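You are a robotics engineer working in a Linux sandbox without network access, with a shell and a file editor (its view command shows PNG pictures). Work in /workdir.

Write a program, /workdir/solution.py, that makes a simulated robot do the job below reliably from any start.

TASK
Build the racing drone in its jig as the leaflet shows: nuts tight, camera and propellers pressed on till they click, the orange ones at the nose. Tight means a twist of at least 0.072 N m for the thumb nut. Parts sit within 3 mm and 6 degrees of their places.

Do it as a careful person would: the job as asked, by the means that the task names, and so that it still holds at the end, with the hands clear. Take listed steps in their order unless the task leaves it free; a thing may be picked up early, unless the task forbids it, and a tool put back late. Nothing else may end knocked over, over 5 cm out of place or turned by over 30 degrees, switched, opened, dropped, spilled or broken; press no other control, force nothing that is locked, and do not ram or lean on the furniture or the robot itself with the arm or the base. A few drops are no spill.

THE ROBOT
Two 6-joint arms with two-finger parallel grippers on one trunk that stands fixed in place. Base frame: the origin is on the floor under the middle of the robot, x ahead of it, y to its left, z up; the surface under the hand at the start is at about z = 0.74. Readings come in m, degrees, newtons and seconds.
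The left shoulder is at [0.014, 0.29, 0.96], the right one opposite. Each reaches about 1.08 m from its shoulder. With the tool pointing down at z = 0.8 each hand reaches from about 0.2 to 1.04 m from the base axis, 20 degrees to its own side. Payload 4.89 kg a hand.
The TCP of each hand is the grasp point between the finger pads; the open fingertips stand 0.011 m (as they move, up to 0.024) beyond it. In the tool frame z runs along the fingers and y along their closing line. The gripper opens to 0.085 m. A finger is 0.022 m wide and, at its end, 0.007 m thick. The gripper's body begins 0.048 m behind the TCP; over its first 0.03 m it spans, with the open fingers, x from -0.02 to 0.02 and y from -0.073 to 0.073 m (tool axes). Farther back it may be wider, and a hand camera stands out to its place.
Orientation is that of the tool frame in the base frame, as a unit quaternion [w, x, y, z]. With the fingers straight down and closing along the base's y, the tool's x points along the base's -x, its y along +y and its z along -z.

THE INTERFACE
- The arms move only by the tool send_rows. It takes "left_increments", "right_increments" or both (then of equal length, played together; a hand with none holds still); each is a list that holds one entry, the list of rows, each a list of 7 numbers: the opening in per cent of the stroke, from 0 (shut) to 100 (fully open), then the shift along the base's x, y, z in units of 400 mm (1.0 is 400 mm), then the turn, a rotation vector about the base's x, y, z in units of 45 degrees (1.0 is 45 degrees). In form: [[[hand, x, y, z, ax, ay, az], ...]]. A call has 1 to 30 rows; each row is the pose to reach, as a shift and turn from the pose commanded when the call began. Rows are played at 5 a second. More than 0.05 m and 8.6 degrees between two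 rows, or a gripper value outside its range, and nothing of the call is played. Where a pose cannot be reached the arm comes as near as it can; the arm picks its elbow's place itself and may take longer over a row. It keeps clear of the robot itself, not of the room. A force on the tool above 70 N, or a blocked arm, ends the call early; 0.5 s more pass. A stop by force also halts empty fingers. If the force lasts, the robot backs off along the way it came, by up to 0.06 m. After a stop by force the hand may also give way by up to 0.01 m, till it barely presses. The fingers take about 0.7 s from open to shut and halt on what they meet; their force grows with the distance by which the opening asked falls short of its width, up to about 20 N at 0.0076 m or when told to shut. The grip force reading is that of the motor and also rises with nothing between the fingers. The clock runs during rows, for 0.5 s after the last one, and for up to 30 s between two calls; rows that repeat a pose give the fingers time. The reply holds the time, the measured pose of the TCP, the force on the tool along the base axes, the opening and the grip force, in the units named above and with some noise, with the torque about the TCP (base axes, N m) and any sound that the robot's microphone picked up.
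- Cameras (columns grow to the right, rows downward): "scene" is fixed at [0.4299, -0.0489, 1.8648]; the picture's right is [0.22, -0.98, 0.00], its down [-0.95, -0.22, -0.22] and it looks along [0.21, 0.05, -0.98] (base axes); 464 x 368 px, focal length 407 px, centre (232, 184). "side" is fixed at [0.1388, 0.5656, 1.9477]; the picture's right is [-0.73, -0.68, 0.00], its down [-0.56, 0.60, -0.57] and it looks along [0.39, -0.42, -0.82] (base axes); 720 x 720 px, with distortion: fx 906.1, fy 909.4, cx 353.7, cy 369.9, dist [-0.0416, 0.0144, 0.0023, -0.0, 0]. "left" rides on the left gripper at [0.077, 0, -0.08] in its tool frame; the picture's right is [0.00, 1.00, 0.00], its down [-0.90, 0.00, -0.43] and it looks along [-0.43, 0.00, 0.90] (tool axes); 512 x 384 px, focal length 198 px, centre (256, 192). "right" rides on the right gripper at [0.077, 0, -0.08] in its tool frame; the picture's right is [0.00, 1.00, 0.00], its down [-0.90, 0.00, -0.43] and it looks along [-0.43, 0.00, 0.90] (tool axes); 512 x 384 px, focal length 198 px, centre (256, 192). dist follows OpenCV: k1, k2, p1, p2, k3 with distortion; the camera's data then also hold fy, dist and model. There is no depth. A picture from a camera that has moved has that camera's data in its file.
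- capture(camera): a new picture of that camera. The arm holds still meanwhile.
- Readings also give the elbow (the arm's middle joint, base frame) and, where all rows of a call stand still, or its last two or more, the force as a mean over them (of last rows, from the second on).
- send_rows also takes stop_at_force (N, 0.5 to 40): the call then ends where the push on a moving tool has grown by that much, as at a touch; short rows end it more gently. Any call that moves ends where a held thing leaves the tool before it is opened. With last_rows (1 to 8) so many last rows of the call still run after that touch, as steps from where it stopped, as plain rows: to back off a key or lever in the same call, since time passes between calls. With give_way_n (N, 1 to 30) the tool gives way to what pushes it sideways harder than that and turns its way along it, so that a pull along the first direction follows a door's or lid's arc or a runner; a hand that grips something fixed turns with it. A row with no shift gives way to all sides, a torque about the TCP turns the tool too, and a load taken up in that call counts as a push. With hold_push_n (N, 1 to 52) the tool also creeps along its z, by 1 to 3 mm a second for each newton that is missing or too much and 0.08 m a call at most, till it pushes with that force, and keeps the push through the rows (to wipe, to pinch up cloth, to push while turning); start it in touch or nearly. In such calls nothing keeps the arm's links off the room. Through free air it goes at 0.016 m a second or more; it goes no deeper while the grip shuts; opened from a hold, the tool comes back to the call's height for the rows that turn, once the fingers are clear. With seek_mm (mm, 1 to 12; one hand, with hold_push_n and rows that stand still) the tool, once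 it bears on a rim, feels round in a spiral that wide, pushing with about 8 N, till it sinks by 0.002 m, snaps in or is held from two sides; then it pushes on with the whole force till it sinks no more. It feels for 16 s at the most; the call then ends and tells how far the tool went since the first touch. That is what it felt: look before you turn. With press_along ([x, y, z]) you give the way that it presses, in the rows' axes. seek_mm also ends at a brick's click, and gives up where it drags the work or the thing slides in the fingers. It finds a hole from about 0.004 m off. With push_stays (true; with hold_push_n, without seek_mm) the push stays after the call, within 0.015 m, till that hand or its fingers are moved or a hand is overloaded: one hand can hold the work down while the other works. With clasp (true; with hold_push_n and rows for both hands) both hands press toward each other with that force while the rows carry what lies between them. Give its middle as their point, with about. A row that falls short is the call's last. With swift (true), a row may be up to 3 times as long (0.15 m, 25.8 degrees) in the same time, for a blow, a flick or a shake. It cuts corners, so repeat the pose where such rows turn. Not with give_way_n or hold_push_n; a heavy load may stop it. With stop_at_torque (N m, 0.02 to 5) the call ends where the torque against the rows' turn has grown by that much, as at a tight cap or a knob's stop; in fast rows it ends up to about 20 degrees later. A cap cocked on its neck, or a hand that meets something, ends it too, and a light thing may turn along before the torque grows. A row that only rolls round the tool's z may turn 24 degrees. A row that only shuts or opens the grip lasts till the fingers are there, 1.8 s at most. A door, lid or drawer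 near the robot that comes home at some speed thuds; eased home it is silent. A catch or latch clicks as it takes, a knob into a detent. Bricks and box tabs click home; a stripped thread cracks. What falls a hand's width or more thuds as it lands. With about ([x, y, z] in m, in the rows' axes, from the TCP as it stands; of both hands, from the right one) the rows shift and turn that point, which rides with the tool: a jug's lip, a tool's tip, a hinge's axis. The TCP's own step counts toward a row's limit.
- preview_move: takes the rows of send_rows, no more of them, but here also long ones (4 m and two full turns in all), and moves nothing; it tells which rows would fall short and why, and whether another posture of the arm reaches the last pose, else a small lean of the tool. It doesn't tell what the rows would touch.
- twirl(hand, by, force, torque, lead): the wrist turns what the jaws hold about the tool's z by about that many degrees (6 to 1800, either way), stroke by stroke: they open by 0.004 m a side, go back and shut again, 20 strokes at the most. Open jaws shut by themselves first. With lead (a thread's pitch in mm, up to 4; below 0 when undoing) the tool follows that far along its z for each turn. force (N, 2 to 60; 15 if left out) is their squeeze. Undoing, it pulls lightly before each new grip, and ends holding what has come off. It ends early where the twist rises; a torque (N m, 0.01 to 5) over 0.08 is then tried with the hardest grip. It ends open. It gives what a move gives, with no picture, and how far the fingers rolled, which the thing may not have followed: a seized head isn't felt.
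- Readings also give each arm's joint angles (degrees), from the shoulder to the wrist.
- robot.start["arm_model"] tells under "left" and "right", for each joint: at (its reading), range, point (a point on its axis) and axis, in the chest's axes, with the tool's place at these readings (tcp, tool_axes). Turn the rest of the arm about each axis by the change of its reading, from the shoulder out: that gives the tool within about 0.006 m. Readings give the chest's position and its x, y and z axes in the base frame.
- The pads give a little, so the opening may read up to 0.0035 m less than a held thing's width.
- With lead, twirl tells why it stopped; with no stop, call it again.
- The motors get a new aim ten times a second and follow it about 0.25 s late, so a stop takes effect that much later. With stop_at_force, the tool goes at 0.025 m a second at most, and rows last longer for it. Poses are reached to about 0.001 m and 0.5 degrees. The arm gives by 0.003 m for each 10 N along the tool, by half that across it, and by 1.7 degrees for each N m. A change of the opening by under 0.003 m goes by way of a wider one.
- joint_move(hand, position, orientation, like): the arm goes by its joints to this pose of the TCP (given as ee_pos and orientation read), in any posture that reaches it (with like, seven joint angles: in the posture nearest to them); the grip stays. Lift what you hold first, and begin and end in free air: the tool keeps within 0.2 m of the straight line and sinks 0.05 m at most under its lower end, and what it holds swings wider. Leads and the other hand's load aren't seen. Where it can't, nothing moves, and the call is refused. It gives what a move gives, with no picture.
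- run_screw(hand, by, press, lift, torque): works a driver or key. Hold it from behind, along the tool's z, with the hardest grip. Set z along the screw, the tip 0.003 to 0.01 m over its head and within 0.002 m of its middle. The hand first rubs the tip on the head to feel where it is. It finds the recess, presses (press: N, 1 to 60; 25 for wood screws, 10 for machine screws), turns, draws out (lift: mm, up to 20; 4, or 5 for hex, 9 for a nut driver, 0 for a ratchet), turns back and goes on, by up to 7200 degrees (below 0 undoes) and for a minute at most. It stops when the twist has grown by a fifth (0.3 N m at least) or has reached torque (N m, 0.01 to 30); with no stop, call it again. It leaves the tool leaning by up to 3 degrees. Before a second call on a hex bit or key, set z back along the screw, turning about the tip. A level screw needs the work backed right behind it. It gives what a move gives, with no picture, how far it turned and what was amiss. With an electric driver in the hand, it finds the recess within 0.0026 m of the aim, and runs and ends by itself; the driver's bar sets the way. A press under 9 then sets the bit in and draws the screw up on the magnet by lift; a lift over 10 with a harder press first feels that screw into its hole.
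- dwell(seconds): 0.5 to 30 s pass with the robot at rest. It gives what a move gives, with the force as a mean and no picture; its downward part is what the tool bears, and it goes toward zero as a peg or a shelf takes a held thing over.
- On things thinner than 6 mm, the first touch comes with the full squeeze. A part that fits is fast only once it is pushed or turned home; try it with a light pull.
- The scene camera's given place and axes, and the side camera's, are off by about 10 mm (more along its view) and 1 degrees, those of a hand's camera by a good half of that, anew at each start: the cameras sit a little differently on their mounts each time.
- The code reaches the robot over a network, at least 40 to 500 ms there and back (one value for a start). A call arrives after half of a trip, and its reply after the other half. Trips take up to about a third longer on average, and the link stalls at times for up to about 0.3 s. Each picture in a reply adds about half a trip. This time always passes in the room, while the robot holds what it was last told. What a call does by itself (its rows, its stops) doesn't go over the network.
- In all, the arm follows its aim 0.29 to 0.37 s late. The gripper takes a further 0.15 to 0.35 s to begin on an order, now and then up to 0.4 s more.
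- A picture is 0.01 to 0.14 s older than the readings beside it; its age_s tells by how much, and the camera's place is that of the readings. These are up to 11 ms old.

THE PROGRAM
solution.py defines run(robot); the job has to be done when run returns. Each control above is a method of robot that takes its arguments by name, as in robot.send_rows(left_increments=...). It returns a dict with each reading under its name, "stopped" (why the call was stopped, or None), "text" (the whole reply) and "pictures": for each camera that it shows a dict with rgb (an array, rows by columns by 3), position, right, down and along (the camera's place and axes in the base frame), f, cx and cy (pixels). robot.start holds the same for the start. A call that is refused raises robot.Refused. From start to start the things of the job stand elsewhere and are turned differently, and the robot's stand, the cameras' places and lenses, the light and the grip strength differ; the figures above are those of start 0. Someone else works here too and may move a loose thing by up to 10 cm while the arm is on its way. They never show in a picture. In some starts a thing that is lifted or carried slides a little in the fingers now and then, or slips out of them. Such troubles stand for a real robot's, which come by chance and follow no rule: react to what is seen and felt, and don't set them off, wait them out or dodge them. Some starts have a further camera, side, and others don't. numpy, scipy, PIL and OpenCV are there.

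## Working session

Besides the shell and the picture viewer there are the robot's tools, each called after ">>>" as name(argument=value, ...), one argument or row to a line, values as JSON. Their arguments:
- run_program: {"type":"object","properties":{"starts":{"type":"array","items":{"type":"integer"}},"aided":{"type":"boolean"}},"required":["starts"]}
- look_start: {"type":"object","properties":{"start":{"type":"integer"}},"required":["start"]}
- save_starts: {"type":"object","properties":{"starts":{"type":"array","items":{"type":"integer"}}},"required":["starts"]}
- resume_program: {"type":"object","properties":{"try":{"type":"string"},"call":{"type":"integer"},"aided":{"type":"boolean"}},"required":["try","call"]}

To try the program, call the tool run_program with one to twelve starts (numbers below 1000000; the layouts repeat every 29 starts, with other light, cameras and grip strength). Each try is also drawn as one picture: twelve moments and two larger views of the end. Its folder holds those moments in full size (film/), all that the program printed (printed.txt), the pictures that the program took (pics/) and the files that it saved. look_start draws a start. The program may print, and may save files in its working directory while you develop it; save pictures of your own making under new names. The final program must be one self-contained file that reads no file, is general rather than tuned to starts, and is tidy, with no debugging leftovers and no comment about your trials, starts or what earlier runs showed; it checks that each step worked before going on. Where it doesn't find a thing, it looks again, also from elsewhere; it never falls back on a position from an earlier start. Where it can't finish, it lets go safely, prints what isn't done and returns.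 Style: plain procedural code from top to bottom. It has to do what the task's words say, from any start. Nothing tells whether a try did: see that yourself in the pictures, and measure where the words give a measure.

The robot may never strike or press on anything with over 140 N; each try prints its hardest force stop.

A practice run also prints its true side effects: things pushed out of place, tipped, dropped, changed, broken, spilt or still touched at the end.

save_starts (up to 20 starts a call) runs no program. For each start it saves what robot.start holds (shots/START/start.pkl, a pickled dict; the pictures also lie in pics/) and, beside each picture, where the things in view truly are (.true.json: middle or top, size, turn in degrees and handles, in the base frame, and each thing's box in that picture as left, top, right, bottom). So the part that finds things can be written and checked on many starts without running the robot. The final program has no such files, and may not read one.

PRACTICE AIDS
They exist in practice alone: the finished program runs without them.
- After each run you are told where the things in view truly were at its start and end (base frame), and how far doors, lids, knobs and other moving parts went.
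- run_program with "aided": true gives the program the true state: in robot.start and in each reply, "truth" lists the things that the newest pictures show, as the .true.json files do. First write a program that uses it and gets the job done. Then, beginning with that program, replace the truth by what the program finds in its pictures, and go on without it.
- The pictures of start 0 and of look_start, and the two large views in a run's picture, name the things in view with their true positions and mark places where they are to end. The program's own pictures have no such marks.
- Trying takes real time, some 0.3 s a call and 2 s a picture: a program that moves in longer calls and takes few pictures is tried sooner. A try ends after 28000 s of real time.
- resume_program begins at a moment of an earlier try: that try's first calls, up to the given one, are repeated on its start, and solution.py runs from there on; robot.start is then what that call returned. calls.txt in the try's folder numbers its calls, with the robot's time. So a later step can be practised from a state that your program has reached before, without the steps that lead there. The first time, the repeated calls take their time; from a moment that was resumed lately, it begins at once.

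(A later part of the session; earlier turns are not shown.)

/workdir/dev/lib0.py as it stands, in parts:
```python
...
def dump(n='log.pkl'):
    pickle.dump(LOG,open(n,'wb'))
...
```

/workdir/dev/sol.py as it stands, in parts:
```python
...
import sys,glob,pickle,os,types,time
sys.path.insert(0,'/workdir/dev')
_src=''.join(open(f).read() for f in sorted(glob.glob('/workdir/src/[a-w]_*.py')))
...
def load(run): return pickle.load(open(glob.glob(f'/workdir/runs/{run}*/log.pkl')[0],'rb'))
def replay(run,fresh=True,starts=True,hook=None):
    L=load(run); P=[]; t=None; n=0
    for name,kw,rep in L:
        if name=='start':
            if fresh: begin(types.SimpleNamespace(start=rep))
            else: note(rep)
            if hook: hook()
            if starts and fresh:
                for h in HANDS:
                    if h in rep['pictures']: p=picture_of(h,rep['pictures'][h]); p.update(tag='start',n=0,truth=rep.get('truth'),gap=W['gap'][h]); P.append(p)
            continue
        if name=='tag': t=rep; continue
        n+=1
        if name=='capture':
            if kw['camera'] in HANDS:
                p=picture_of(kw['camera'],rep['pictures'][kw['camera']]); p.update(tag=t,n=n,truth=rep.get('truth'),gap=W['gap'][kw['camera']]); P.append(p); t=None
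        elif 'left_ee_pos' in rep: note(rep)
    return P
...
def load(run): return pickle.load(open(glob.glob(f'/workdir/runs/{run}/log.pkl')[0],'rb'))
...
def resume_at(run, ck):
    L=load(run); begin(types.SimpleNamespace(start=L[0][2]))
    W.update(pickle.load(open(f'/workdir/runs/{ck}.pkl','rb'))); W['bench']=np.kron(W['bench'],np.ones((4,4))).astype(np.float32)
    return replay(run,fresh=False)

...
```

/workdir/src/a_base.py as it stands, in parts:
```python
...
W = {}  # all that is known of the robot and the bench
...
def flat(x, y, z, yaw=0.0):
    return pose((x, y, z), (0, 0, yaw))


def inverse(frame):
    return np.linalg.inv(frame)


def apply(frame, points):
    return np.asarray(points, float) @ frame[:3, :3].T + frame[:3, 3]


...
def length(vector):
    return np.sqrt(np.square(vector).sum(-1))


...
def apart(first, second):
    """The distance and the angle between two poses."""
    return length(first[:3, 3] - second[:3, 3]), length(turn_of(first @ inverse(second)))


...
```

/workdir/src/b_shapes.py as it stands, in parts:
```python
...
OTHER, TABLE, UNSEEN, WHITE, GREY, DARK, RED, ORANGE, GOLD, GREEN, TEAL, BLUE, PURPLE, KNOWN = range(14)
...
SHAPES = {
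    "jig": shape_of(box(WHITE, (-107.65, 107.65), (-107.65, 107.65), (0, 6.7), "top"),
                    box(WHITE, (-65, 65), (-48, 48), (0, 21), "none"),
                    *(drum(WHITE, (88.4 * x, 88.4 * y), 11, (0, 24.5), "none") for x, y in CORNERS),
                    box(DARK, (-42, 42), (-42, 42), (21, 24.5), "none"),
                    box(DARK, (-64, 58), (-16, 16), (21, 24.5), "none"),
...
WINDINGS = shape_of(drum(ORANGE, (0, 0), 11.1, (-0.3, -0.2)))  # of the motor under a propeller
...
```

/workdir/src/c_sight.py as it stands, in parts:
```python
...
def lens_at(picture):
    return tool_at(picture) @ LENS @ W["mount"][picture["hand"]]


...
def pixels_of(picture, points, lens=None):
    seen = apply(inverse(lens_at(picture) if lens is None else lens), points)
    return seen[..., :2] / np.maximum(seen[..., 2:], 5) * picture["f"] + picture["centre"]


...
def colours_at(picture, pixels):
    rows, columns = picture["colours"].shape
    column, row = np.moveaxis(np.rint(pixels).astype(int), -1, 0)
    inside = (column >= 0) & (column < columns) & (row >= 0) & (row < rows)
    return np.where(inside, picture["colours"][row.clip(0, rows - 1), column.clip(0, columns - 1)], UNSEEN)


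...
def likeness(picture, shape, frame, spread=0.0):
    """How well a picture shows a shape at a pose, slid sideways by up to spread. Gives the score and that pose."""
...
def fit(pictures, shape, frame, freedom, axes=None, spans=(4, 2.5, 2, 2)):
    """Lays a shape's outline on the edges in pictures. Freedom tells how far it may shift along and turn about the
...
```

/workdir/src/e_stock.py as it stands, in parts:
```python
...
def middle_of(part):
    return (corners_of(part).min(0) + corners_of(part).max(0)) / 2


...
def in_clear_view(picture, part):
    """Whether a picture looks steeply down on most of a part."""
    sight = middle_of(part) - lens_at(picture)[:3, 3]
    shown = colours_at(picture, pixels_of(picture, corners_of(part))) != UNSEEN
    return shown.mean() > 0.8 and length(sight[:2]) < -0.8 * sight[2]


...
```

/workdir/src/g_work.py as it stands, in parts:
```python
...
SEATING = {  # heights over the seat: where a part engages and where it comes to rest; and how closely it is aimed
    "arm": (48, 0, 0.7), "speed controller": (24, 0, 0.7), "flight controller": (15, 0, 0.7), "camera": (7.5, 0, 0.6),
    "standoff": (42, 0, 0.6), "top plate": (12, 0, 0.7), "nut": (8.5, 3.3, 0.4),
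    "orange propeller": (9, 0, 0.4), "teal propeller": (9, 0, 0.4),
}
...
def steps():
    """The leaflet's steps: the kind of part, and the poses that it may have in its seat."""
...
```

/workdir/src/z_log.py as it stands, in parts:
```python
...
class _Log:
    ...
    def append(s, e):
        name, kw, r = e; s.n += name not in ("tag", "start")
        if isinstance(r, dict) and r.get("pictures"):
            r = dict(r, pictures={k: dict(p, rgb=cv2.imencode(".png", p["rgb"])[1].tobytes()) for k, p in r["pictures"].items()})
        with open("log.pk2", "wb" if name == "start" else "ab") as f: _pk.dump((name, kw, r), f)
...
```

```bash
cd /workdir; grep -n -B8 -A12 "#137 t=226.8" runs/013_start7/out.txt | cut -c1-190; echo; sed -n '/CHECKPOINT 511/,/CHECKPOINT 659/p' runs/013_start6/out.txt | cut -c1-170 | head -48
```

```text
36-  #121 t=204.4 r=3 touch 0.3 side [ 0.57 -0.45]: err [0. 0. 0.] F [ 0.6 -0.6  0.7] T [0.05, 0.02, -0.01] gap 16.0 stopped in row 6 (left hand): FORCE
37-  seated [-0.74 -0.01  0.    0.05] 0.52 0.41
38-CHECKPOINT 125 built 4 cpu 21
39-MOVE speed controller left final 15 [422.76  64.77 740.    58.45] tool [-121.55   -0.      0.  ] -> [666.85  19.87 770.3    0.17] [-179.83   -0.      0.  ]
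40-  examine speed controller [0.92 0.52 0.57 0.55] [423.15  65.34 740.    57.29] 0.91 moved [0.39 0.35 0.  ] raw 0.0
41-  examine speed controller [0.89 0.59 0.72 0.83 0.83 0.72 0.57] [423.26  64.99 740.    57.88] 0.92 moved [ 0.11 -0.23  0.  ] raw 0.1
42-  #132 t=220.2 r=2 shut: err [-0.16 -0.39  0.93] F [0.9 0.2 0.5] T [-0.01, -0.02, -0.04] gap 42.1
43-  load [0.22 0.05 0.46] [ 0.02 -2.01 -0.12] 0.78 gap 0.0
44:  #137 t=226.8 r=1 settled: err [-0.43  0.33  0.1 ] F [-1.   0.1 -1.5] T [-0.01, 0.01, 0.02] gap 42.1
45-  #138 t=230.7 r=6 touch 3.3 side [-0.23 -0.07]: err [0. 0. 0.] F [-0.5  0.6  0.4] T [-0.01, -0.04, 0.01] gap 42.1 stopped in row 16 (left hand): FORCE
46-  #139 t=247.9 r=39 seek 2.2 side [-0.93 -0.27]: err [0. 0. 0.] F [1.4 1.9 5.7] T [-0.04, -0.18, 0.06] gap 42.1 the left tool went since the first touch: [-0.0008, -0.0003, -0.001]
47-  #139 t=247.9 r=39 NOT ON: err [0. 0. 0.] F [1.4 1.9 5.7] T [-0.04, -0.18, 0.06] gap 42.1 the left tool went since the first touch: [-0.0008, -0.0003, -0.001]
48-  load [0.19 0.   0.7 ] [ 0.   -0.8  -0.11] 0.63 gap 0.0
49-  #144 t=257.2 r=2 put down 2.6: err [0. 0. 0.] F [-1.1 -0.7  0.7] T [-0.03, 0.03, 0.0] gap 42.1 stopped in row 8 (left hand): FORCE
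50-MOVE speed controller left final 8 [486.2 150.  740.    0. ] tool [180.   0.   0.] -> [666.85  19.87 770.3    0.17] [-179.83   -0.      0.  ]
51-  examine speed controller [0.95 0.54 0.18 0.48] [485.   149.62 740.    -0.99] 0.91 moved [-1.32 -0.38  0.  ] raw 0.0
52-  examine speed controller [0.8  0.51 0.61 0.7  0.82 0.72 0.61] [484.97 148.92 740.     0.13] 0.86 moved [ 0.07 -0.69  0.  ] raw 0.8
53-  #154 t=271.9 r=2 shut: err [-0.17  0.78  0.33] F [0.9 0.4 0.1] T [-0.02, 0.01, 0.02] gap 42.4
54-  load [ 0.23 -0.07 -0.98] [ 0.05  1.27 -0.22] 0.78 gap 0.0
55-  #159 t=277.9 r=2 settled: err [ 0.22  0.13 -0.2 ] F [ 0.3 -0.1  0.2] T [-0.01, -0.01, 0.01] gap 42.4
56-  #160 t=282.2 r=7 touch 0.6 side [-0.68 -0.07]: err [0. 0. 0.] F [-0.6 -0.1  0. ] T [-0.03, -0.01, -0.02] gap 42.4 stopped in row 19 (left hand): FORCE

CHECKPOINT 511 built 16 cpu 47
  motor [ 1.43 -1.48] 0.94
MOVE teal propeller right final 4 [ 640.63 -175.53  740.     95.2 ] tool [-84.8  -0.   -0. ] -> [707.02 106.89 789.8   44.78] [-135.22   -0.      0.  ]
  examine teal propeller [ 0.96 -0.41  0.96 -0.41] [ 640.27 -174.86  740.     95.18] 0.96 moved [-0.36  0.68  0.  ] raw 0.0
  examine teal propeller [0.91 0.44 0.65 0.9  0.93 0.61 0.43] [ 640.41 -175.05  740.     95.17] 0.97 moved [ 0.15 -0.19  0.  ] raw 0.2
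  #520 t=1104.7 r=2 shut: err [-0.41 -0.35  0.62] F [-0.8 -0.4  1. ] T [-0.01, 0.01, 0.02] gap 14.4
  load [-0.02  0.01  0.05] [-0.   -0.13 -0.01] 0.0 gap 0.0
  #524 t=1109.7 r=4 NOT ON: err [ 1.31  1.04 -0.5 ] F [ 0.1  0.6 -0.5] T [0.01, -0.02, 0.01] gap 14.4
  load [0.12 0.01 0.06] [-0.    0.11 -0.  ] 0.02 gap 0.0
  #529 t=1118.3 r=3 put down 1.7: err [0. 0. 0.] F [ 0.3 -0.7  0.3] T [-0.04, 0.0, -0.01] gap 14.4 stopped in row 10 (right hand): FORCE
MOVE teal propeller right final 1 [412. -10. 740.  60.] tool [-120.   -0.    0.] -> [707.02 106.89 789.8   44.78] [-135.22   -0.      0.  ]
  examine teal propeller [ 0.18 -0.72  0.18 -0.72] [412.04  -9.93 740.    70.6 ] 0.87 moved [0.04 0.07 0.  ] raw 0.0
  examine teal propeller [0.96 0.46 0.57 0.91 0.86 0.58 0.38] [412.03 -10.21 740.    70.58] 0.9 moved [-0.   -0.27  0.  ] raw 0.1
  #538 t=1132.1 r=2 shut: err [0.47 0.21 0.82] F [ 0.2 -0.3  0. ] T [0.0, 0.02, 0.0] gap 14.7
  load [-0.5  -0.06  0.49] [ 0.04 -1.14  0.08] 0.82 gap 0.0
  #547 t=1145.4 r=1 settled: err [ 1.24 -0.93  0.9 ] F [ 1.  -0.4  0.1] T [-0.01, -0.02, -0.03] gap 14.7
  #548 t=1148.9 r=7 touch 0.2 side [0.64 0.07]: err [0. 0. 0.] F [-0.6 -0.6 -0.6] T [-0.05, -0.11, 0.01] gap 14.7 heard: snap stopped in row 14 (right hand): FORCE
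  seated [-0.36 -0.17  0.   -0.8 ] 0.96 0.97
CHECKPOINT 552 built 17 cpu 51
  motor [1.25 0.77] 0.94
MOVE teal propeller right final 3 [ 688.51 -207.19  740.     96.53] tool [-143.47   -0.      0.  ] -> [706.17 -67.63 789.8  134.78] [-105.22   -0.      0.  ]
  examine teal propeller [ 0.98 -0.67  0.98 -0.67] [ 687.98 -207.37  740.     96.42] 0.98 moved [-0.53 -0.18  0.  ] raw 0.0
  examine teal propeller [0.76 0.78 0.8  0.78 0.6  0.46 0.29] [ 688.19 -207.17  740.     96.32] 0.88 moved [0.21 0.2  0.  ] raw -1.6
  #563 t=1169.3 r=1 shut: err [ 0.31 -0.03 -0.08] F [ 0.7  0.6 -0.2] T [0.02, 0.01, 0.0] gap 14.6
  load [-1.38 -0.26  2.06] [-0.02 -0.55  0.09] 0.86 gap 0.0
  #567 t=1173.8 r=3 NOT ON: err [ 0.47 -0.29  0.6 ] F [-0.5 -0.2 -0.4] T [0.01, -0.04, 0.03] gap 14.6
  load [ 0.22 -0.27 -0.08] [ 0.07 -0.84  0.11] 0.89 gap 0.0
  #572 t=1182.2 r=2 put down 0.1: err [0. 0. 0.] F [0.4 0.7 0.5] T [0.02, -0.02, -0.03] gap 14.6 stopped in row 10 (right hand): FORCE
MOVE teal propeller right final 1 [412. -82. 740. 120.] tool [-120.   -0.    0.] -> [706.17 -67.63 789.8  134.78] [-105.22   -0.      0.  ]
  hunt teal propeller [412. -82.] True
MOVE teal propeller right final 2 [411.9  -80.94 740.   120.13] tool [-119.87   -0.      0.  ] -> [706.17 -67.63 789.8  134.78] [-105.22   -0.      0.  ]
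  hunt teal propeller [411.9  -80.94] True
MOVE teal propeller right final 2 [412.15 -81.11 740.   120.11] tool [-119.89   -0.      0.  ] -> [706.17 -67.63 789.8  134.78] [-105.22   -0.      0.  ]
  examine teal propeller [ 0.95 -0.72  0.95 -0.72] [412.07 -81.87 740.   120.08] 0.95 moved [-0.08 -0.77  0.  ] raw 0.0
  examine teal propeller [ 0.38  0.4   0.42  0.44  0.3   0.16 -0.02] [412.14 -81.4  740.   120.14] 0.63 moved [0.07 0.47 0.  ] raw -1.8
  #590 t=1207.2 r=1 shut: err [-0.34  0.7  -0.08] F [0.5 0.2 0.1] T [0.0, -0.01, 0.04] gap 14.9
  load [-1.27 -0.19  2.13] [-0.04 -0.67  0.02] 0.87 gap 0.0
  #594 t=1212.1 r=3 NOT ON: err [-0.28 -0.79  1.  ] F [0.  0.2 0.8] T [0.03, 0.01, 0.01] gap 14.9
  load [ 0.22 -0.16 -0.14] [ 0.04 -1.14  0.03] 0.93 gap 0.0
  #599 t=1220.9 r=3 put down -0.1: err [0. 0. 0.] F [-0.8 -0.9  1.2] T [0.02, 0.0, 0.0] gap 14.9 stopped in row 12 (right hand): FORCE
MOVE teal propeller right final 1 [412. -82. 740. 120.] tool [-120.   -0.    0.] -> [706.17 -67.63 789.8  134.78] [-105.22   -0.      0.  ]
  examine teal propeller [ 0.92 -0.71  0.92 -0.71] [411.81 -82.12 740.   119.79] 0.91 moved [-0.19 -0.12  0.  ] raw 0.0
  examine teal propeller [0.39 0.37 0.37 0.37 0.31 0.18 0.08] [411.58 -81.58 740.   119.87] 0.64 moved [-0.24  0.54  0.  ] raw -0.6
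  #608 t=1234.6 r=1 shut: err [-0.18  0.08  0.32] F [0.2 0.  0.1] T [0.01, 0.0, 0.02] gap 14.6
  load [-1.38 -0.37  2.6 ] [0.   0.04 0.05] 0.83 gap 0.0
  #612 t=1239.6 r=3 NOT ON: err [-0.56  1.35 -0.8 ] F [0.5 0.2 0.3] T [-0.01, 0.01, -0.01] gap 14.6
  load [ 0.06 -0.18  0.12] [-0.01 -0.83  0.02] 0.9 gap 0.0
  #617 t=1248.4 r=2 put down 0.1: err [0. 0. 0.] F [-0.2 -1.3  0.7] T [-0.03, 0.01, -0.02] gap 14.6 stopped in row 11 (right hand): FORCE
```

```bash
cd /workdir; cat dev/mont.py; cat > dev/pics.py <<'E'
"""pics.py RUN n1 n2 ... : montage of captures with call number in given ranges (a-b) or tag match; crop=x0,y0,x1,y1 z=zoom"""
import sys; sys.path.insert(0,'/workdir/dev')
from sol import *
run=sys.argv[1]; sel=[a for a in sys.argv[2:] if '=' not in a]; o=dict(a.split('=') for a in sys.argv[2:] if '=' in a)
ims=[]
for r in run.split(','):
  L=load(r); n=0; t=''
  for name,kw,rep in L:
    if name=='start': continue
    if name=='tag': t=rep; continue
    n+=1
    if name=='capture':
        ok=any((int(s.split('-')[0])<=n<=int(s.split('-')[-1])) if s[0].isdigit() else t.startswith(s) for s in sel)
        if ok:
            im=np.ascontiguousarray(rep['pictures'][kw['camera']]['rgb'][:,:,::-1])
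            if 'crop' in o: x0,y0,x1,y1=map(int,o['crop'].split(',')); im=im[y0:y1,x0:x1]
            z=float(o.get('z',1)); im=cv2.resize(im,None,fx=z,fy=z,interpolation=cv2.INTER_CUBIC)
            cv2.putText(im,f'{r[-2:]} {n} {t}',(3,14),0,0.45,(0,255,255),1); ims.append(im)
        t=''
c=int(o.get('c',3))
while len(ims)%c: ims.append(ims[0]*0)
cv2.imwrite('/workdir/tmp/p.png',np.vstack([np.hstack(ims[i:i+c]) for i in range(0,len(ims),c)])); print(len(ims))
E
python dev/pics.py 013_start6 512-545 crop=106,60,406,300 z=1.3 c=4
```

```text
import cv2,sys,numpy as np
def mont(files,out,scale=2,cols=2,crop=None,rot=False):
    ims=[]
    for f in files:
        im=cv2.imread(f) if isinstance(f,str) else f
        if crop: im=im[crop[1]:crop[3],crop[0]:crop[2]]
        if rot: im=im[::-1,::-1]
        im=cv2.resize(im,None,fx=scale,fy=scale,interpolation=cv2.INTER_CUBIC)
        if isinstance(f,str): cv2.putText(im,f.split('/')[-1][:-4],(3,14),0,0.5,(0,255,255),1)
        ims.append(im)
    H=max(i.shape[0] for i in ims);W=max(i.shape[1] for i in ims)
    ims=[cv2.copyMakeBorder(i,0,H-i.shape[0],0,W-i.shape[1],cv2.BORDER_CONSTANT) for i in ims]
    while len(ims)%cols: ims.append(np.zeros_like(ims[0]))
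    cv2.imwrite(out,np.vstack([np.hstack(ims[i:i+cols]) for i in range(0,len(ims),cols)]))
if __name__=='__main__':
    import argparse
    a=argparse.ArgumentParser();a.add_argument('f',nargs='+');a.add_argument('-o',default='/workdir/tmp/a.png');a.add_argument('-s',type=float,default=2);a.add_argument('-c',type=int,default=2);a.add_argument('--crop');a.add_argument('-r',action='store_true')
    a=a.parse_args();mont(a.f,a.o,a.s,a.c,[int(x) for x in a.crop.split(',')] if a.crop else None,a.r)
12
```

View /workdir/tmp/p.png

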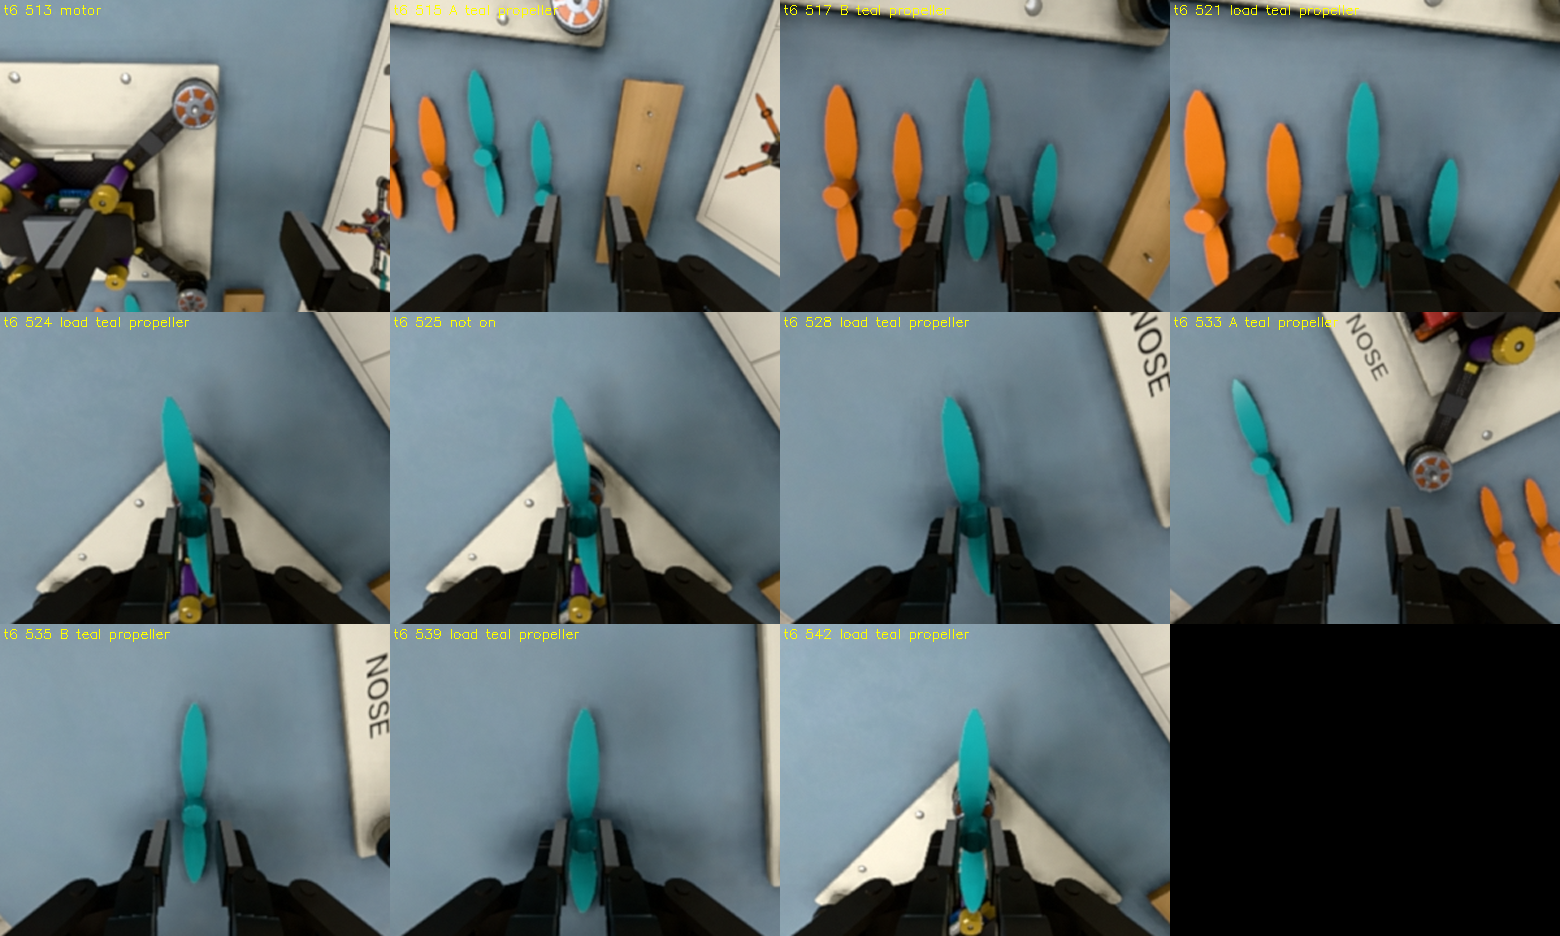

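```bash
cd /workdir; head -1 runs/013_start11/out.txt; python dev/pics.py 013_start11 cal seated 300-310 z=0.75 c=5
```

```text
jig [666.79  20.09 740.    -0.09] stock [('top plate', 0.92), ('arm', 0.8), ('arm', 0.79), ('arm', 0.75), ('arm', 0.7), ('speed controller', 0.78), ('camera', 0.81), ('orange propeller', 0.87), ('orange propeller', 0.72), ('teal propeller', 0.93), ('teal propeller', 0.73), ('standoff', 0.87), ('standoff', 0.84), ('standoff', 0.49), ('standoff', 0.94), ('nut', 0.79), ('nut', 0.83), ('nut', 0.77), ('nut', 0.72), ('flight controller', 0.45)]
15
```

View /workdir/tmp/p.png

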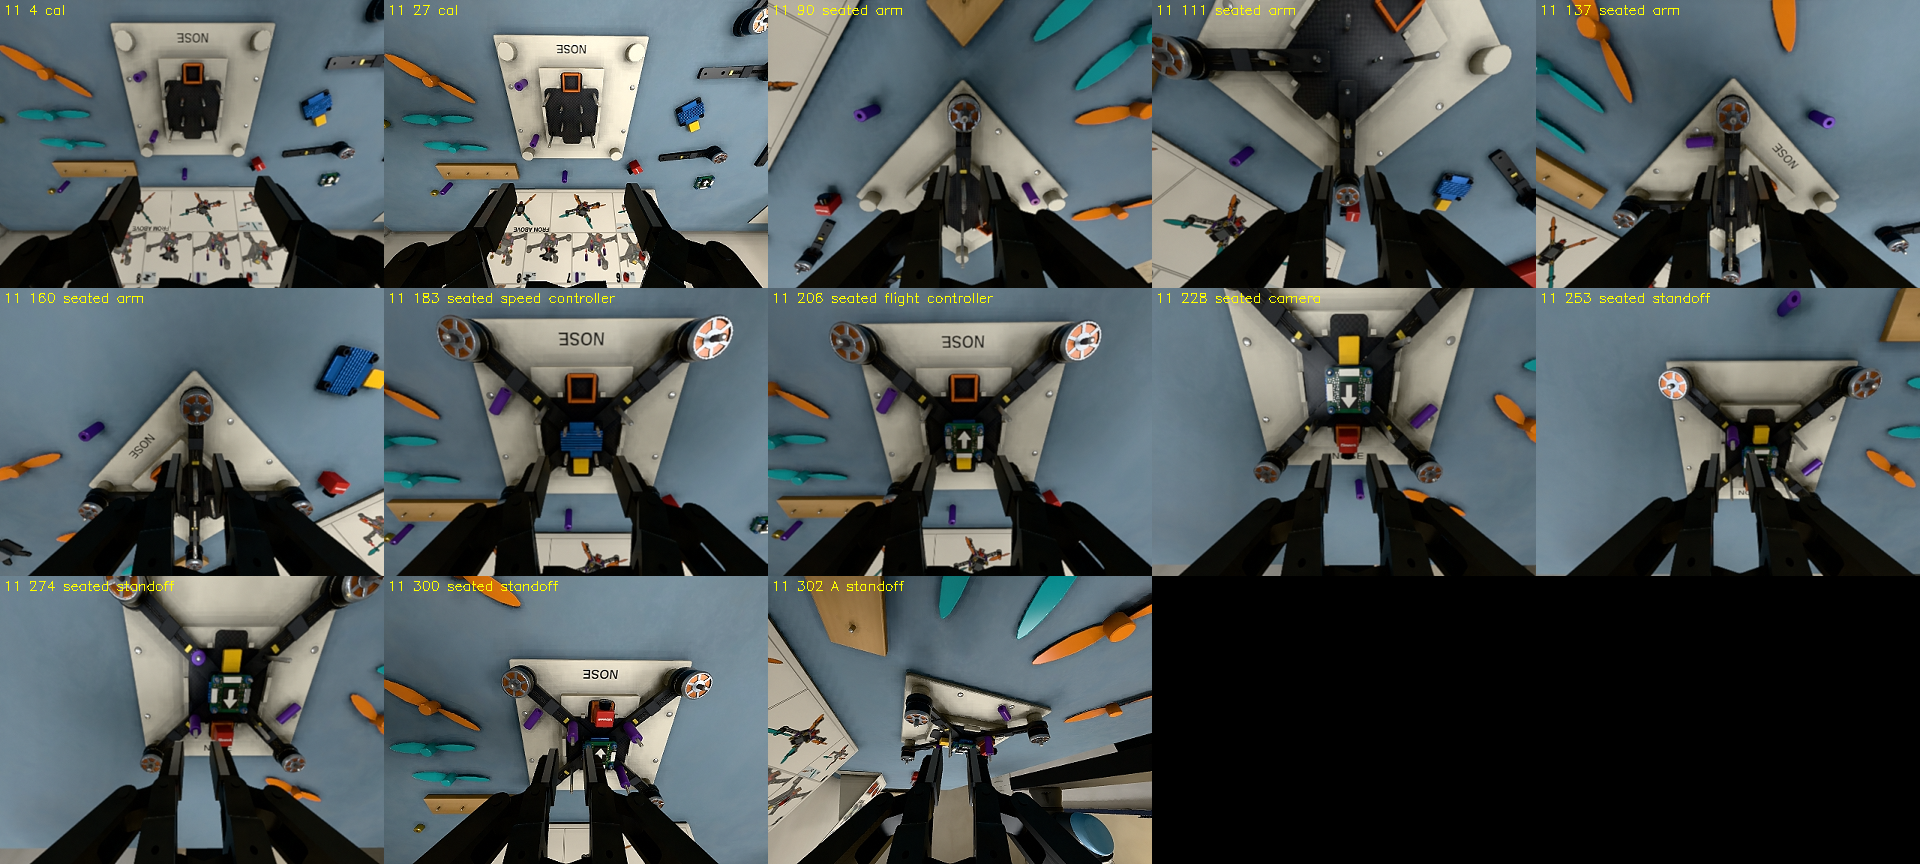

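```bash
cd /workdir; cat > dev/t20.py <<'E'
import sys; sys.path.insert(0,'/workdir/dev')
from sol import *
def pics(run):
    cks=sorted(glob.glob(f'/workdir/runs/{run}/ck*.pkl'),key=lambda f:int(f.split('ck')[-1][:-4]))
    return resume_at(run,run+'/'+os.path.basename(cks[0])[:-4])
if __name__=='__main__':
  for run in sys.argv[1:]:
    P=pics(run); print(run)
    last={}
    seated=[p['n'] for p in P if p['tag']=='seated arm']
    for k,yaw in enumerate((-45,45,-135,135)):
        seat=W['jig']@flat(0,0,0,yaw)@flat(125,0,49.8); o=[]
        for p in P:
            if p['n']<seated[k] or 'propeller' in str(p['tag']): continue
            px=pixels_of(p,apply(seat,WINDINGS['corners'])); s=seat[:3,3]-lens_at(p)[:3,3]
            if (colours_at(p,px)==UNSEEN).any() or length(s)>260 or length(s[:2])>-s[2]*0.9: continue
            f,_,met=fit([p],WINDINGS,seat,(3,3,0,0,0,0),spans=(7,5,3,2,2))
            if met>0.7: d=(inverse(seat)@f)[:2,3]; o.append(f"{p['n']}{p['hand'][0]}:{str(p['tag']).replace('seated ','S.').replace('load ','L.')[:6]} {d[1]:.1f}")
        print(' ',yaw,' | '.join(o))
E
python dev/t20.py 013_start6 013_start12 013_start16 013_start5
```

```text
013_start6
  -45 67l:S.arm 0.1 | 164l:L.spee 0.3 | 165l:not on 0.2 | 182l:L.spee 0.2 | 193l:S.spee 0.4 | 248l:L.stan -0.1 | 283r:A stan -0.0 | 285r:B stan 0.3 | 289r:L.stan 0.2 | 436r:A nut 1.9 | 511r:S.nut 0.7 | 554r:motor 1.4
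  45 164l:L.spee -0.3 | 193l:S.spee -0.4 | 215l:S.flig -0.2 | 248l:L.stan -0.4 | 255l:on -0.4 | 258l:S.stan -0.5 | 283r:A stan 0.2 | 326r:L.stan 0.0 | 337r:S.stan 0.2 | 388r:S.nut -0.5 | 420r:S.nut -2.5 | 513r:motor -2.1
  -135 132l:S.arm 0.6 | 239l:B stan 0.8 | 272r:L.stan 0.3 | 281r:S.stan -0.2 | 292r:L.stan -0.3 | 296r:on -0.4 | 299r:S.stan 0.0 | 317r:A stan -0.3 | 319r:B stan -0.0 | 323r:L.stan -0.0 | 326r:L.stan -0.3 | 348r:L.top  -0.7 | 351r:on -0.5 | 354r:S.top  -0.7 | 431r:L.nut -3.6 | 436r:A nut -3.8 | 438r:B nut -4.0 | 442r:L.nut -3.5 | 464r:S.nut -3.2 | 492r:L.nut -3.5 | 498r:on -4.5 | 703r:motor -4.7
  135 205l:L.flig 0.6 | 215l:S.flig 0.7 | 237l:A stan 0.7 | 272r:L.stan 0.8 | 278r:on 1.6 | 281r:S.stan 1.8 | 292r:L.stan 1.4 | 299r:S.stan 1.5 | 348r:L.top  1.3 | 351r:on 1.3 | 354r:S.top  1.4 | 367r:L.nut 1.4 | 375r:on 0.9 | 388r:S.nut -0.4 | 399r:L.nut -0.2 | 407r:on 1.4 | 420r:S.nut -1.5 | 445r:L.nut -1.7 | 451r:on -0.5 | 464r:S.nut -0.6 | 511r:S.nut -1.6 | 662l:motor -1.0
013_start12
  -45 187l:A stan 0.1 | 199l:L.stan -0.3 | 206l:S.stan -0.1 | 443r:S.nut 4.1 | 472r:motor 3.7
  45 89l:S.arm -0.1 | 160l:L.flig -0.2 | 166l:S.flig -0.3 | 199l:L.stan -0.2 | 203l:on -0.2 | 206l:S.stan -0.1 | 290r:L.top  -0.2 | 298r:on 0.1 | 301r:S.top  -0.1 | 312r:L.nut -0.1 | 320r:on 0.2 | 333r:S.nut -1.6 | 398r:S.nut -2.0 | 446l:motor -1.4
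  -135 141l:L.spee 0.5 | 148l:S.spee 0.3 | 210r:A stan 0.2 | 212r:B stan 0.4 | 219r:L.stan 0.5 | 222r:L.stan 0.8 | 230r:S.stan 0.8 | 242l:L.stan 0.2 | 253l:S.stan 0.3 | 268r:L.stan 0.7 | 281r:A top  0.7 | 377r:L.nut -1.3 | 385r:on -2.4 | 409r:L.nut 3.0 | 414r:A nut 2.9 | 416r:B nut 3.0 | 443r:S.nut 3.6 | 541r:motor 4.0
  135 130l:S.arm 0.6 | 141l:L.spee 0.4 | 148l:S.spee 0.6 | 166l:S.flig 0.2 | 222r:L.stan 0.8 | 227r:on 0.5 | 230r:S.stan 0.6 | 233l:A stan 0.6 | 235l:B stan 0.3 | 239l:L.stan 0.5 | 290r:L.top  0.7 | 298r:on 0.9 | 301r:S.top  1.1 | 312r:L.nut 1.1 | 345r:L.nut 1.9 | 353r:on 4.3 | 366r:S.nut 3.3 | 515l:motor 2.5
013_start16
  -45 181l:S.flig -0.0 | 218l:L.stan -0.0 | 442r:L.nut -0.2 | 450r:on 1.8 | 490r:motor 4.3
  45 96l:S.arm -1.0 | 174l:L.flig -1.7 | 181l:S.flig -1.5 | 218l:L.stan -1.6 | 226l:on -1.5 | 229l:S.stan -1.4 | 231l:A stan -1.6 | 233l:B stan -1.8 | 308r:L.top  -1.9 | 315r:on -1.9 | 318r:S.top  -1.9 | 331r:L.nut -1.8 | 338r:on -1.5 | 351r:S.nut 3.9 | 383r:S.nut 1.5 | 465r:motor 4.7
  -135 154l:L.spee -0.3 | 162l:S.spee -0.5 | 266r:L.stan -1.4 | 273r:on -1.9 | 276r:S.stan -1.6 | 442r:L.nut -6.5 | 557r:motor -2.8
  135 141l:S.arm 2.4 | 154l:L.spee 2.3 | 162l:S.spee 2.2 | 164l:A flig 1.9 | 205l:A stan 2.0 | 207l:B stan 2.4 | 242l:L.stan 2.5 | 266r:L.stan 2.0 | 276r:S.stan 1.7 | 308r:L.top  1.5 | 315r:on 1.3 | 318r:S.top  1.6 | 331r:L.nut 1.6 | 351r:S.nut 2.8 | 362r:L.nut 2.6 | 370r:on 4.0 | 383r:S.nut 1.0 | 395r:L.nut 0.9 | 403r:on 0.1 | 463r:S.nut 3.3 | 531l:motor 4.0
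013_start5
  -45 147l:L.spee 0.7 | 154l:S.spee 0.8 | 301r:A nut 0.6 | 401r:L.nut -1.2 | 409r:on 1.1 | 422r:S.nut -1.7 | 454r:motor -1.0
  45 91l:S.arm 0.4 | 154l:S.spee 0.6 | 166l:L.flig 0.6 | 172l:S.flig 0.7 | 195l:A stan 0.5 | 197l:B stan 0.5 | 271r:L.stan 0.7 | 279r:S.stan 0.9 | 330r:S.nut 2.2 | 341r:L.nut 1.8 | 360r:S.nut -0.6 | 425l:motor 1.0
  -135 111l:S.arm 0.0 | 193l:S.came -0.1 | 229r:L.stan 0.1 | 238r:S.stan 0.3 | 251r:L.stan 0.1 | 259r:S.stan 0.1 | 292r:L.top  0.1 | 296r:on 0.1 | 299r:S.top  0.1 | 401r:L.nut -3.4 | 422r:S.nut -4.3 | 499r:motor -4.4
  135 131l:S.arm -2.7 | 172l:S.flig -2.7 | 193l:S.came -2.6 | 229r:L.stan -2.5 | 235r:on -2.5 | 238r:S.stan -2.1 | 292r:L.top  -2.3 | 296r:on -2.3 | 299r:S.top  -2.6 | 312r:L.nut -2.2 | 341r:L.nut -1.5 | 347r:on -1.5 | 360r:S.nut -2.3 | 372r:L.nut -2.3 | 478l:motor -1.3
```

```bash
cd /workdir; python dev/pics.py 013_start7 131-143 crop=156,120,356,290 z=2.4 c=4
```

```text
4
```

View /workdir/tmp/p.png

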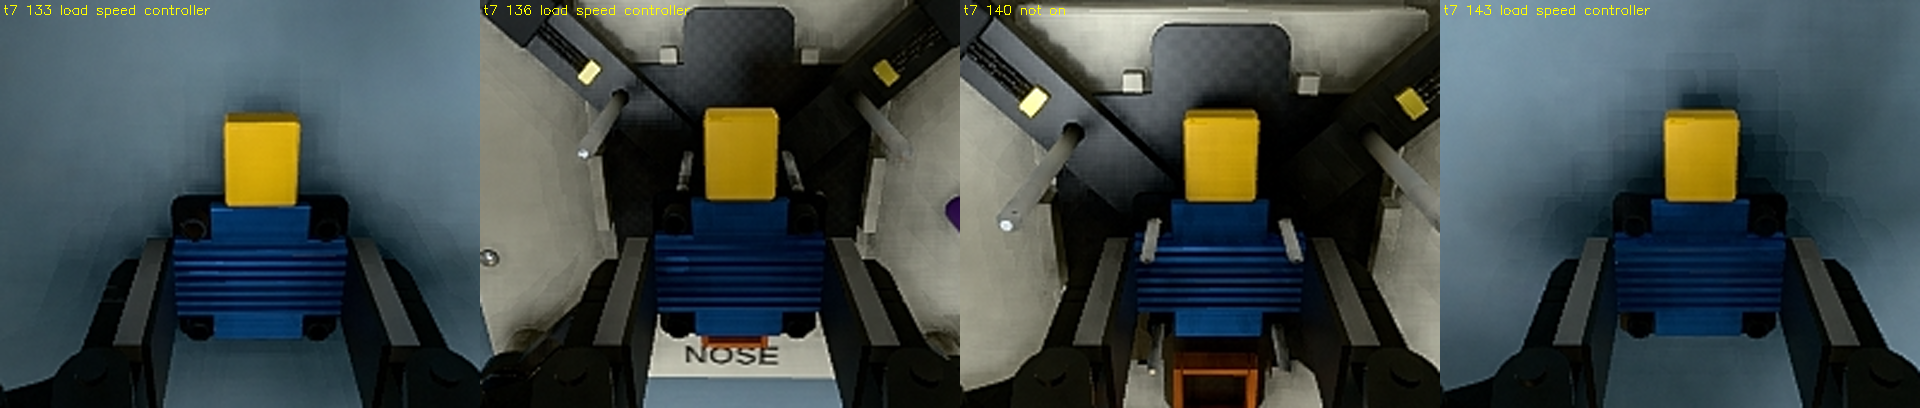

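```bash
cd /workdir; grep -B3 -A3 "hunt teal" runs/013_start5/out.txt | cut -c1-170;  python dev/pics.py 013_start6 557-590 z=0.75 c=5
```

```text
  examine teal propeller [ 0.18 -0.46  0.18 -0.46] [ 708.51 -280.18  740.     83.1 ] 0.22 moved [-0.06  0.16  0.  ] raw 0.0
MOVE teal propeller right final 2 [ 649.3  -278.14  740.     82.69] tool [-7.31 -0.   -0.  ] -> [703.83  58.78 789.8   45.15] [-44.85  -0.    -0.  ]
  examine teal propeller [ 0.21 -0.62  0.21 -0.62] [ 649.21 -278.37  740.     82.52] 0.23 moved [-0.08 -0.22  0.  ] raw 0.0
  hunt teal propeller [ 649.3  -278.14] True
MOVE teal propeller right final 3 [ 649.18 -278.    740.     82.64] tool [-7.36 -0.   -0.  ] -> [703.83  58.78 789.8   45.15] [-44.85  -0.    -0.  ]
  examine teal propeller [ 0.98 -0.65  0.98 -0.65] [ 649.54 -277.69  740.     82.62] 0.99 moved [0.36 0.31 0.  ] raw 0.0
  examine teal propeller [0.98 0.97 0.97 0.98 0.87 0.74 0.62] [ 649.46 -277.84  740.     82.67] 0.98 moved [-0.08 -0.15  0.  ] raw -0.9
15
```

View /workdir/tmp/p.png

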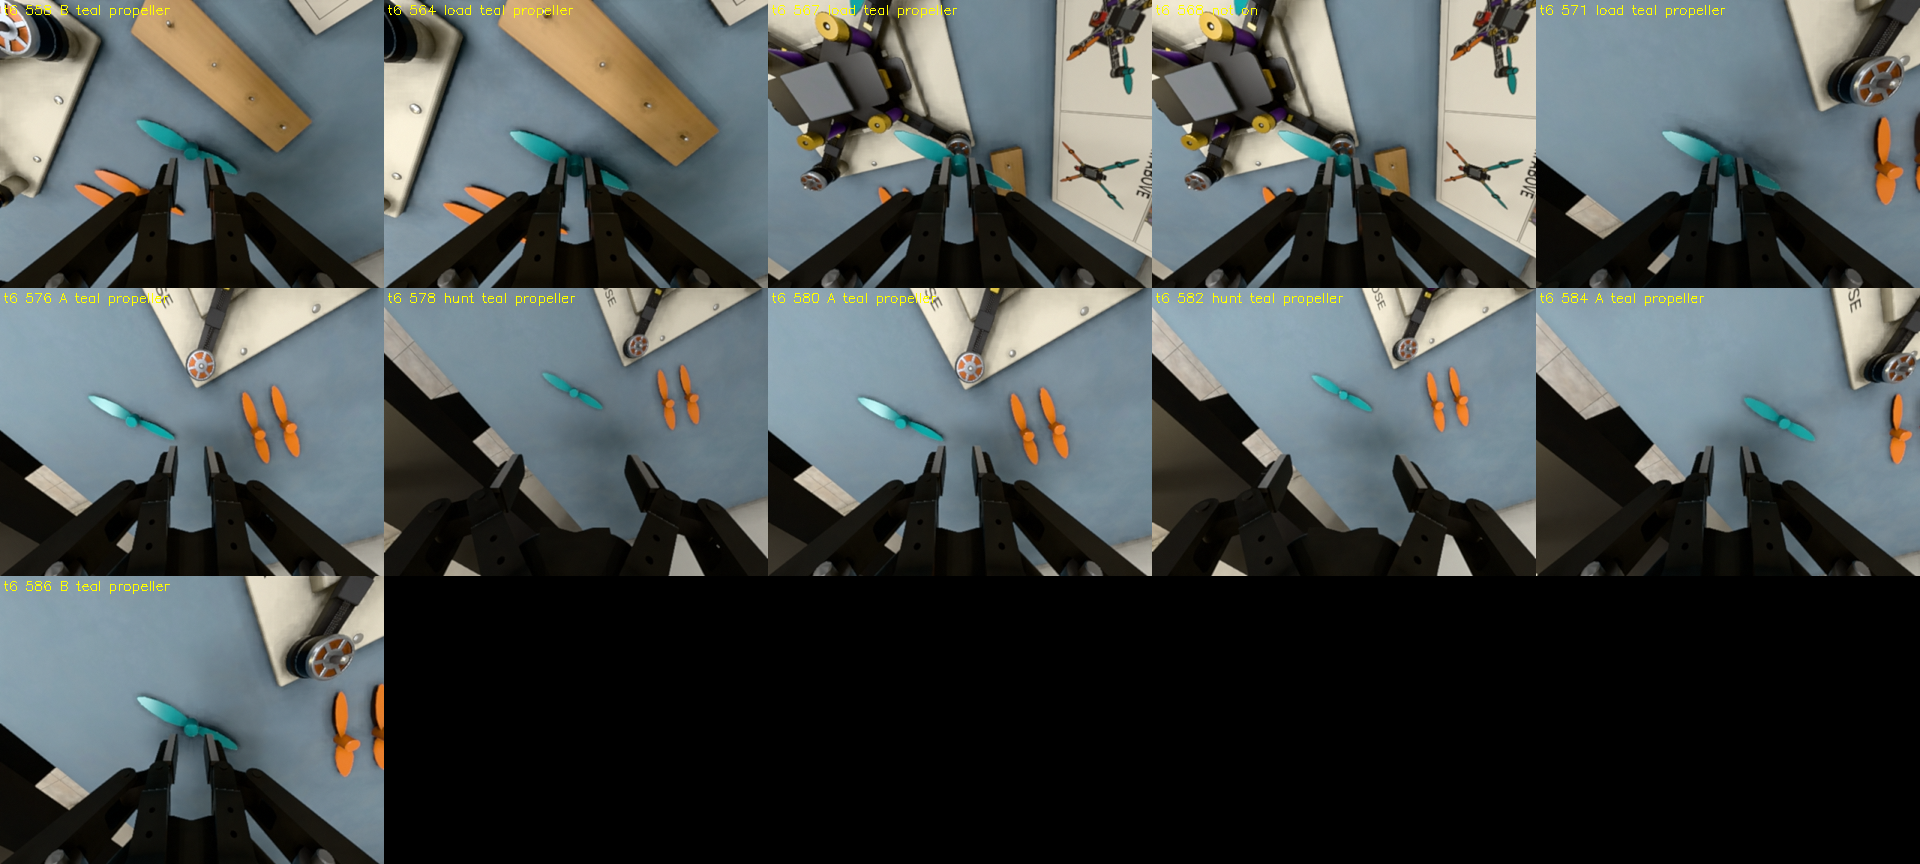

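```bash
cd /workdir; cat > dev/t21.py <<'E'
import sys; sys.path.insert(0,'/workdir/dev')
from t20 import *
R=sorted(os.path.basename(d) for d in glob.glob('/workdir/runs/013_start*'))
out=[]
for run in R:
    P=pics(run)
    cks=sorted(glob.glob(f'/workdir/runs/{run}/ck*.pkl'),key=lambda f:int(f.split('ck')[-1][:-4]))
    built=pickle.load(open(cks[-1],'rb'))['built']
    S=[p for p in P if str(p['tag']).startswith('seated')]
    st=steps()
    for i,p in enumerate(S):
        kind=p['tag'][7:]; fr=built[i]['frame'] if i<len(built) else st[i][1][0]
        if i>=len(built) and 'prop' in kind: continue
        sh=SHAPES[kind]
        f,_,met=fit([p],sh,fr,(2,2,0,0,0,3)); lk=likeness(p,sh,f)[0]
        out.append((kind,1,met,lk,apart(f,fr)[0],run))
        # negative: latest earlier picture with a clear view of the seat, before the part was loaded
        for q in [q for q in P if q['n']<p['n'] and (i==0 or q['n']>=S[i-1]['n']-60) and not str(q['tag']).startswith(('load '+kind,'on','not on'))]:
            part={'kind':kind,'frame':fr}
            if in_clear_view(q,part) and length(middle_of(part)-lens_at(q)[:3,3])<220:
                f,_,met=fit([q],sh,fr,(2,2,0,0,0,3)); out.append((kind,0,met,likeness(q,sh,f)[0],apart(f,fr)[0],run))
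pickle.dump(out,open('/workdir/tmp/seat.pkl','wb'))
for kind in SEATING:
    for pos in (1,0):
        a=np.array([o[2:5] for o in out if o[0]==kind and o[1]==pos])
        if len(a): print(kind,pos,len(a),'met',np.percentile(a[:,0],[0,10,50,90,100]),'like',np.percentile(a[:,1],[0,10,50,90,100]),'sum',np.percentile(a[:,0]+a[:,1],[0,10,90,100]),'shift',a[:,2].max().round(1))
E
python dev/t21.py; grep -h examine runs/013_start*/out.txt | awk -F'moved' '{print $2}' | tr -d '[]' | awk '{d=sqrt($1*$1+$2*$2); if (d>4) print}' | head -20
```

```text
arm 1 48 met [0.25 0.41 0.53 0.6  0.62] like [0.38 0.41 0.45 0.52 0.59] sum [0.68 0.85 1.07 1.14] shift 3.3
arm 0 120 met [0.01 0.02 0.04 0.09 0.15] like [-0.27 -0.2  -0.11 -0.04  0.04] sum [-0.26 -0.16  0.01  0.15] shift 7.9
speed controller 1 11 met [0.55 0.59 0.67 0.75 0.8 ] like [0.34 0.37 0.46 0.49 0.51] sum [1.01 1.02 1.24 1.26] shift 3.2
speed controller 0 27 met [0.   0.01 0.03 0.05 0.07] like [-0.12 -0.09 -0.04  0.07  0.09] sum [-0.09 -0.07  0.12  0.14] shift 2.7
flight controller 1 11 met [0.89 0.89 0.96 1.   1.  ] like [-0.04 -0.03 -0.01  0.06  0.07] sum [0.86 0.87 1.   1.02] shift 1.7
flight controller 0 43 met [0.   0.   0.07 0.29 0.32] like [-0.5  -0.45 -0.33 -0.14 -0.07] sum [-0.43 -0.32 -0.08  0.05] shift 3.3
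camera 1 11 met [0.25 0.25 0.39 0.45 0.52] like [0.41 0.47 0.59 0.68 0.68] sum [0.66 0.72 1.11 1.13] shift 1.2
camera 0 38 met [0.22 0.26 0.29 0.37 0.48] like [-0.19 -0.15  0.05  0.08  0.13] sum [0.06 0.15 0.47 0.54] shift 4.4
standoff 1 35 met [0.29 0.47 0.66 0.9  0.97] like [0.34 0.42 0.49 0.57 0.66] sum [0.78 0.94 1.46 1.64] shift 2.2
standoff 0 107 met [0.   0.03 0.08 0.24 0.37] like [-0.27 -0.19 -0.11  0.06  0.13] sum [-0.27 -0.13  0.29  0.5 ] shift 3.3
top plate 1 8 met [0.53 0.56 0.58 0.6  0.64] like [0.48 0.5  0.55 0.57 0.58] sum [1.06 1.07 1.16 1.19] shift 1.3
top plate 0 21 met [0.05 0.11 0.14 0.19 0.2 ] like [-0.08 -0.01  0.06  0.15  0.22] sum [0.04 0.11 0.3  0.33] shift 2.7
nut 1 32 met [0.45 0.55 0.68 0.86 1.  ] like [0.74 0.78 0.86 0.94 0.97] sum [1.24 1.39 1.75 1.78] shift 1.7
nut 0 55 met [0.   0.05 0.14 0.41 0.45] like [-0.36 -0.32 -0.3  -0.25 -0.19] sum [-0.34 -0.28  0.1   0.18] shift 3.2
orange propeller 1 8 met [0.77 0.78 0.84 0.9  0.9 ] like [0.71 0.75 0.92 0.93 0.93] sum [1.61 1.63 1.8  1.83] shift 1.0
orange propeller 0 8 met [0.04 0.04 0.05 0.1  0.11] like [-0.59 -0.57 -0.55 -0.51 -0.51] sum [-0.54 -0.53 -0.41 -0.4 ] shift 3.6
teal propeller 1 16 met [0.67 0.75 0.92 0.97 0.99] like [0.4  0.44 0.8  0.96 0.97] sum [1.13 1.16 1.93 1.95] shift 1.2
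teal propeller 0 30 met [0.03 0.04 0.06 0.12 0.16] like [-0.64 -0.59 -0.5  -0.36 -0.29] sum [-0.61 -0.53 -0.29 -0.21] shift 2.5
   2.29 -19.46   0.   raw 0.0
 3.07 3.96 7.74 raw 7.7
```

```bash
cd /workdir; cat > dev/again.py <<'E'
"""replays a run's own solution.py against its log; hook(ns) may patch functions"""
import sys,os,io,pickle,types,contextlib
sys.path.insert(0,'/workdir/dev')
import sol
class Done(Exception): pass
class Fake:
    class Refused(Exception): pass
    def __init__(s,L): s.L=[e for e in L if e[0] not in('tag',)]; s.start=s.L[0][2]; s.i=0
    def __getattr__(s,name):
        def call(**kw):
            s.i+=1
            if s.i>=len(s.L) or s.L[s.i][0]!=name: raise Done(f'{s.i} {name}')
            return s.L[s.i][2]
        return call
def again(run,hook,src=None):
    ns={}; code=open(src or f'/workdir/runs/{run}/solution.py').read()
    exec(compile(code,'solution','exec'),ns)
    r=Fake(sol.load(run)); ns.update(tag=lambda t:None,checkpoint=lambda:None,_n=lambda:r.i); hook(ns,r)
    buf=io.StringIO()
    try:
        with contextlib.redirect_stdout(buf): ns['_run'](r)
    except Done as e: print(run,'diverged',e)
    return ns,buf.getvalue()
E
cat > dev/t22.py <<'E'
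import sys; sys.path.insert(0,'/workdir/dev')
from again import *
for run in sys.argv[1:]:
    rec=[]
    def hook(ns,r):
        W=ns['W']; old=ns['seen_in_hand']; oldlook=ns['look']; last=[]
        def look(h): p=oldlook(h); last[:]=[p]; return p
        def seen(hand,near):
            res=old(hand,near); p=last[0]; ld=W['load'][hand]
            rec.append(dict(n=r.i,kind=ld['kind'],first='seen' not in ld,hold=ld['hold'],hand=hand,mount=W['mount'][hand],pic={k:(v.astype('float16') if k=='rgb' else v) for k,v in p.items()}))
            return res
        ns['look']=look; ns['seen_in_hand']=seen
    again(run,hook); pickle.dump(rec,open(f'/workdir/tmp/load_{run}.pkl','wb')); print(run,len(rec))
E
(python dev/t22.py 013_start{2,5,6,7,8,11} &  python dev/t22.py 013_start{12,13,15,16,17,3}; wait)
```

```text
013_start2 14
013_start5 40
013_start6 68
013_start7 47
013_start8 42
013_start11 22
013_start12 45
013_start13 54
013_start15 10
013_start16 43
013_start17 16
013_start3 44
```

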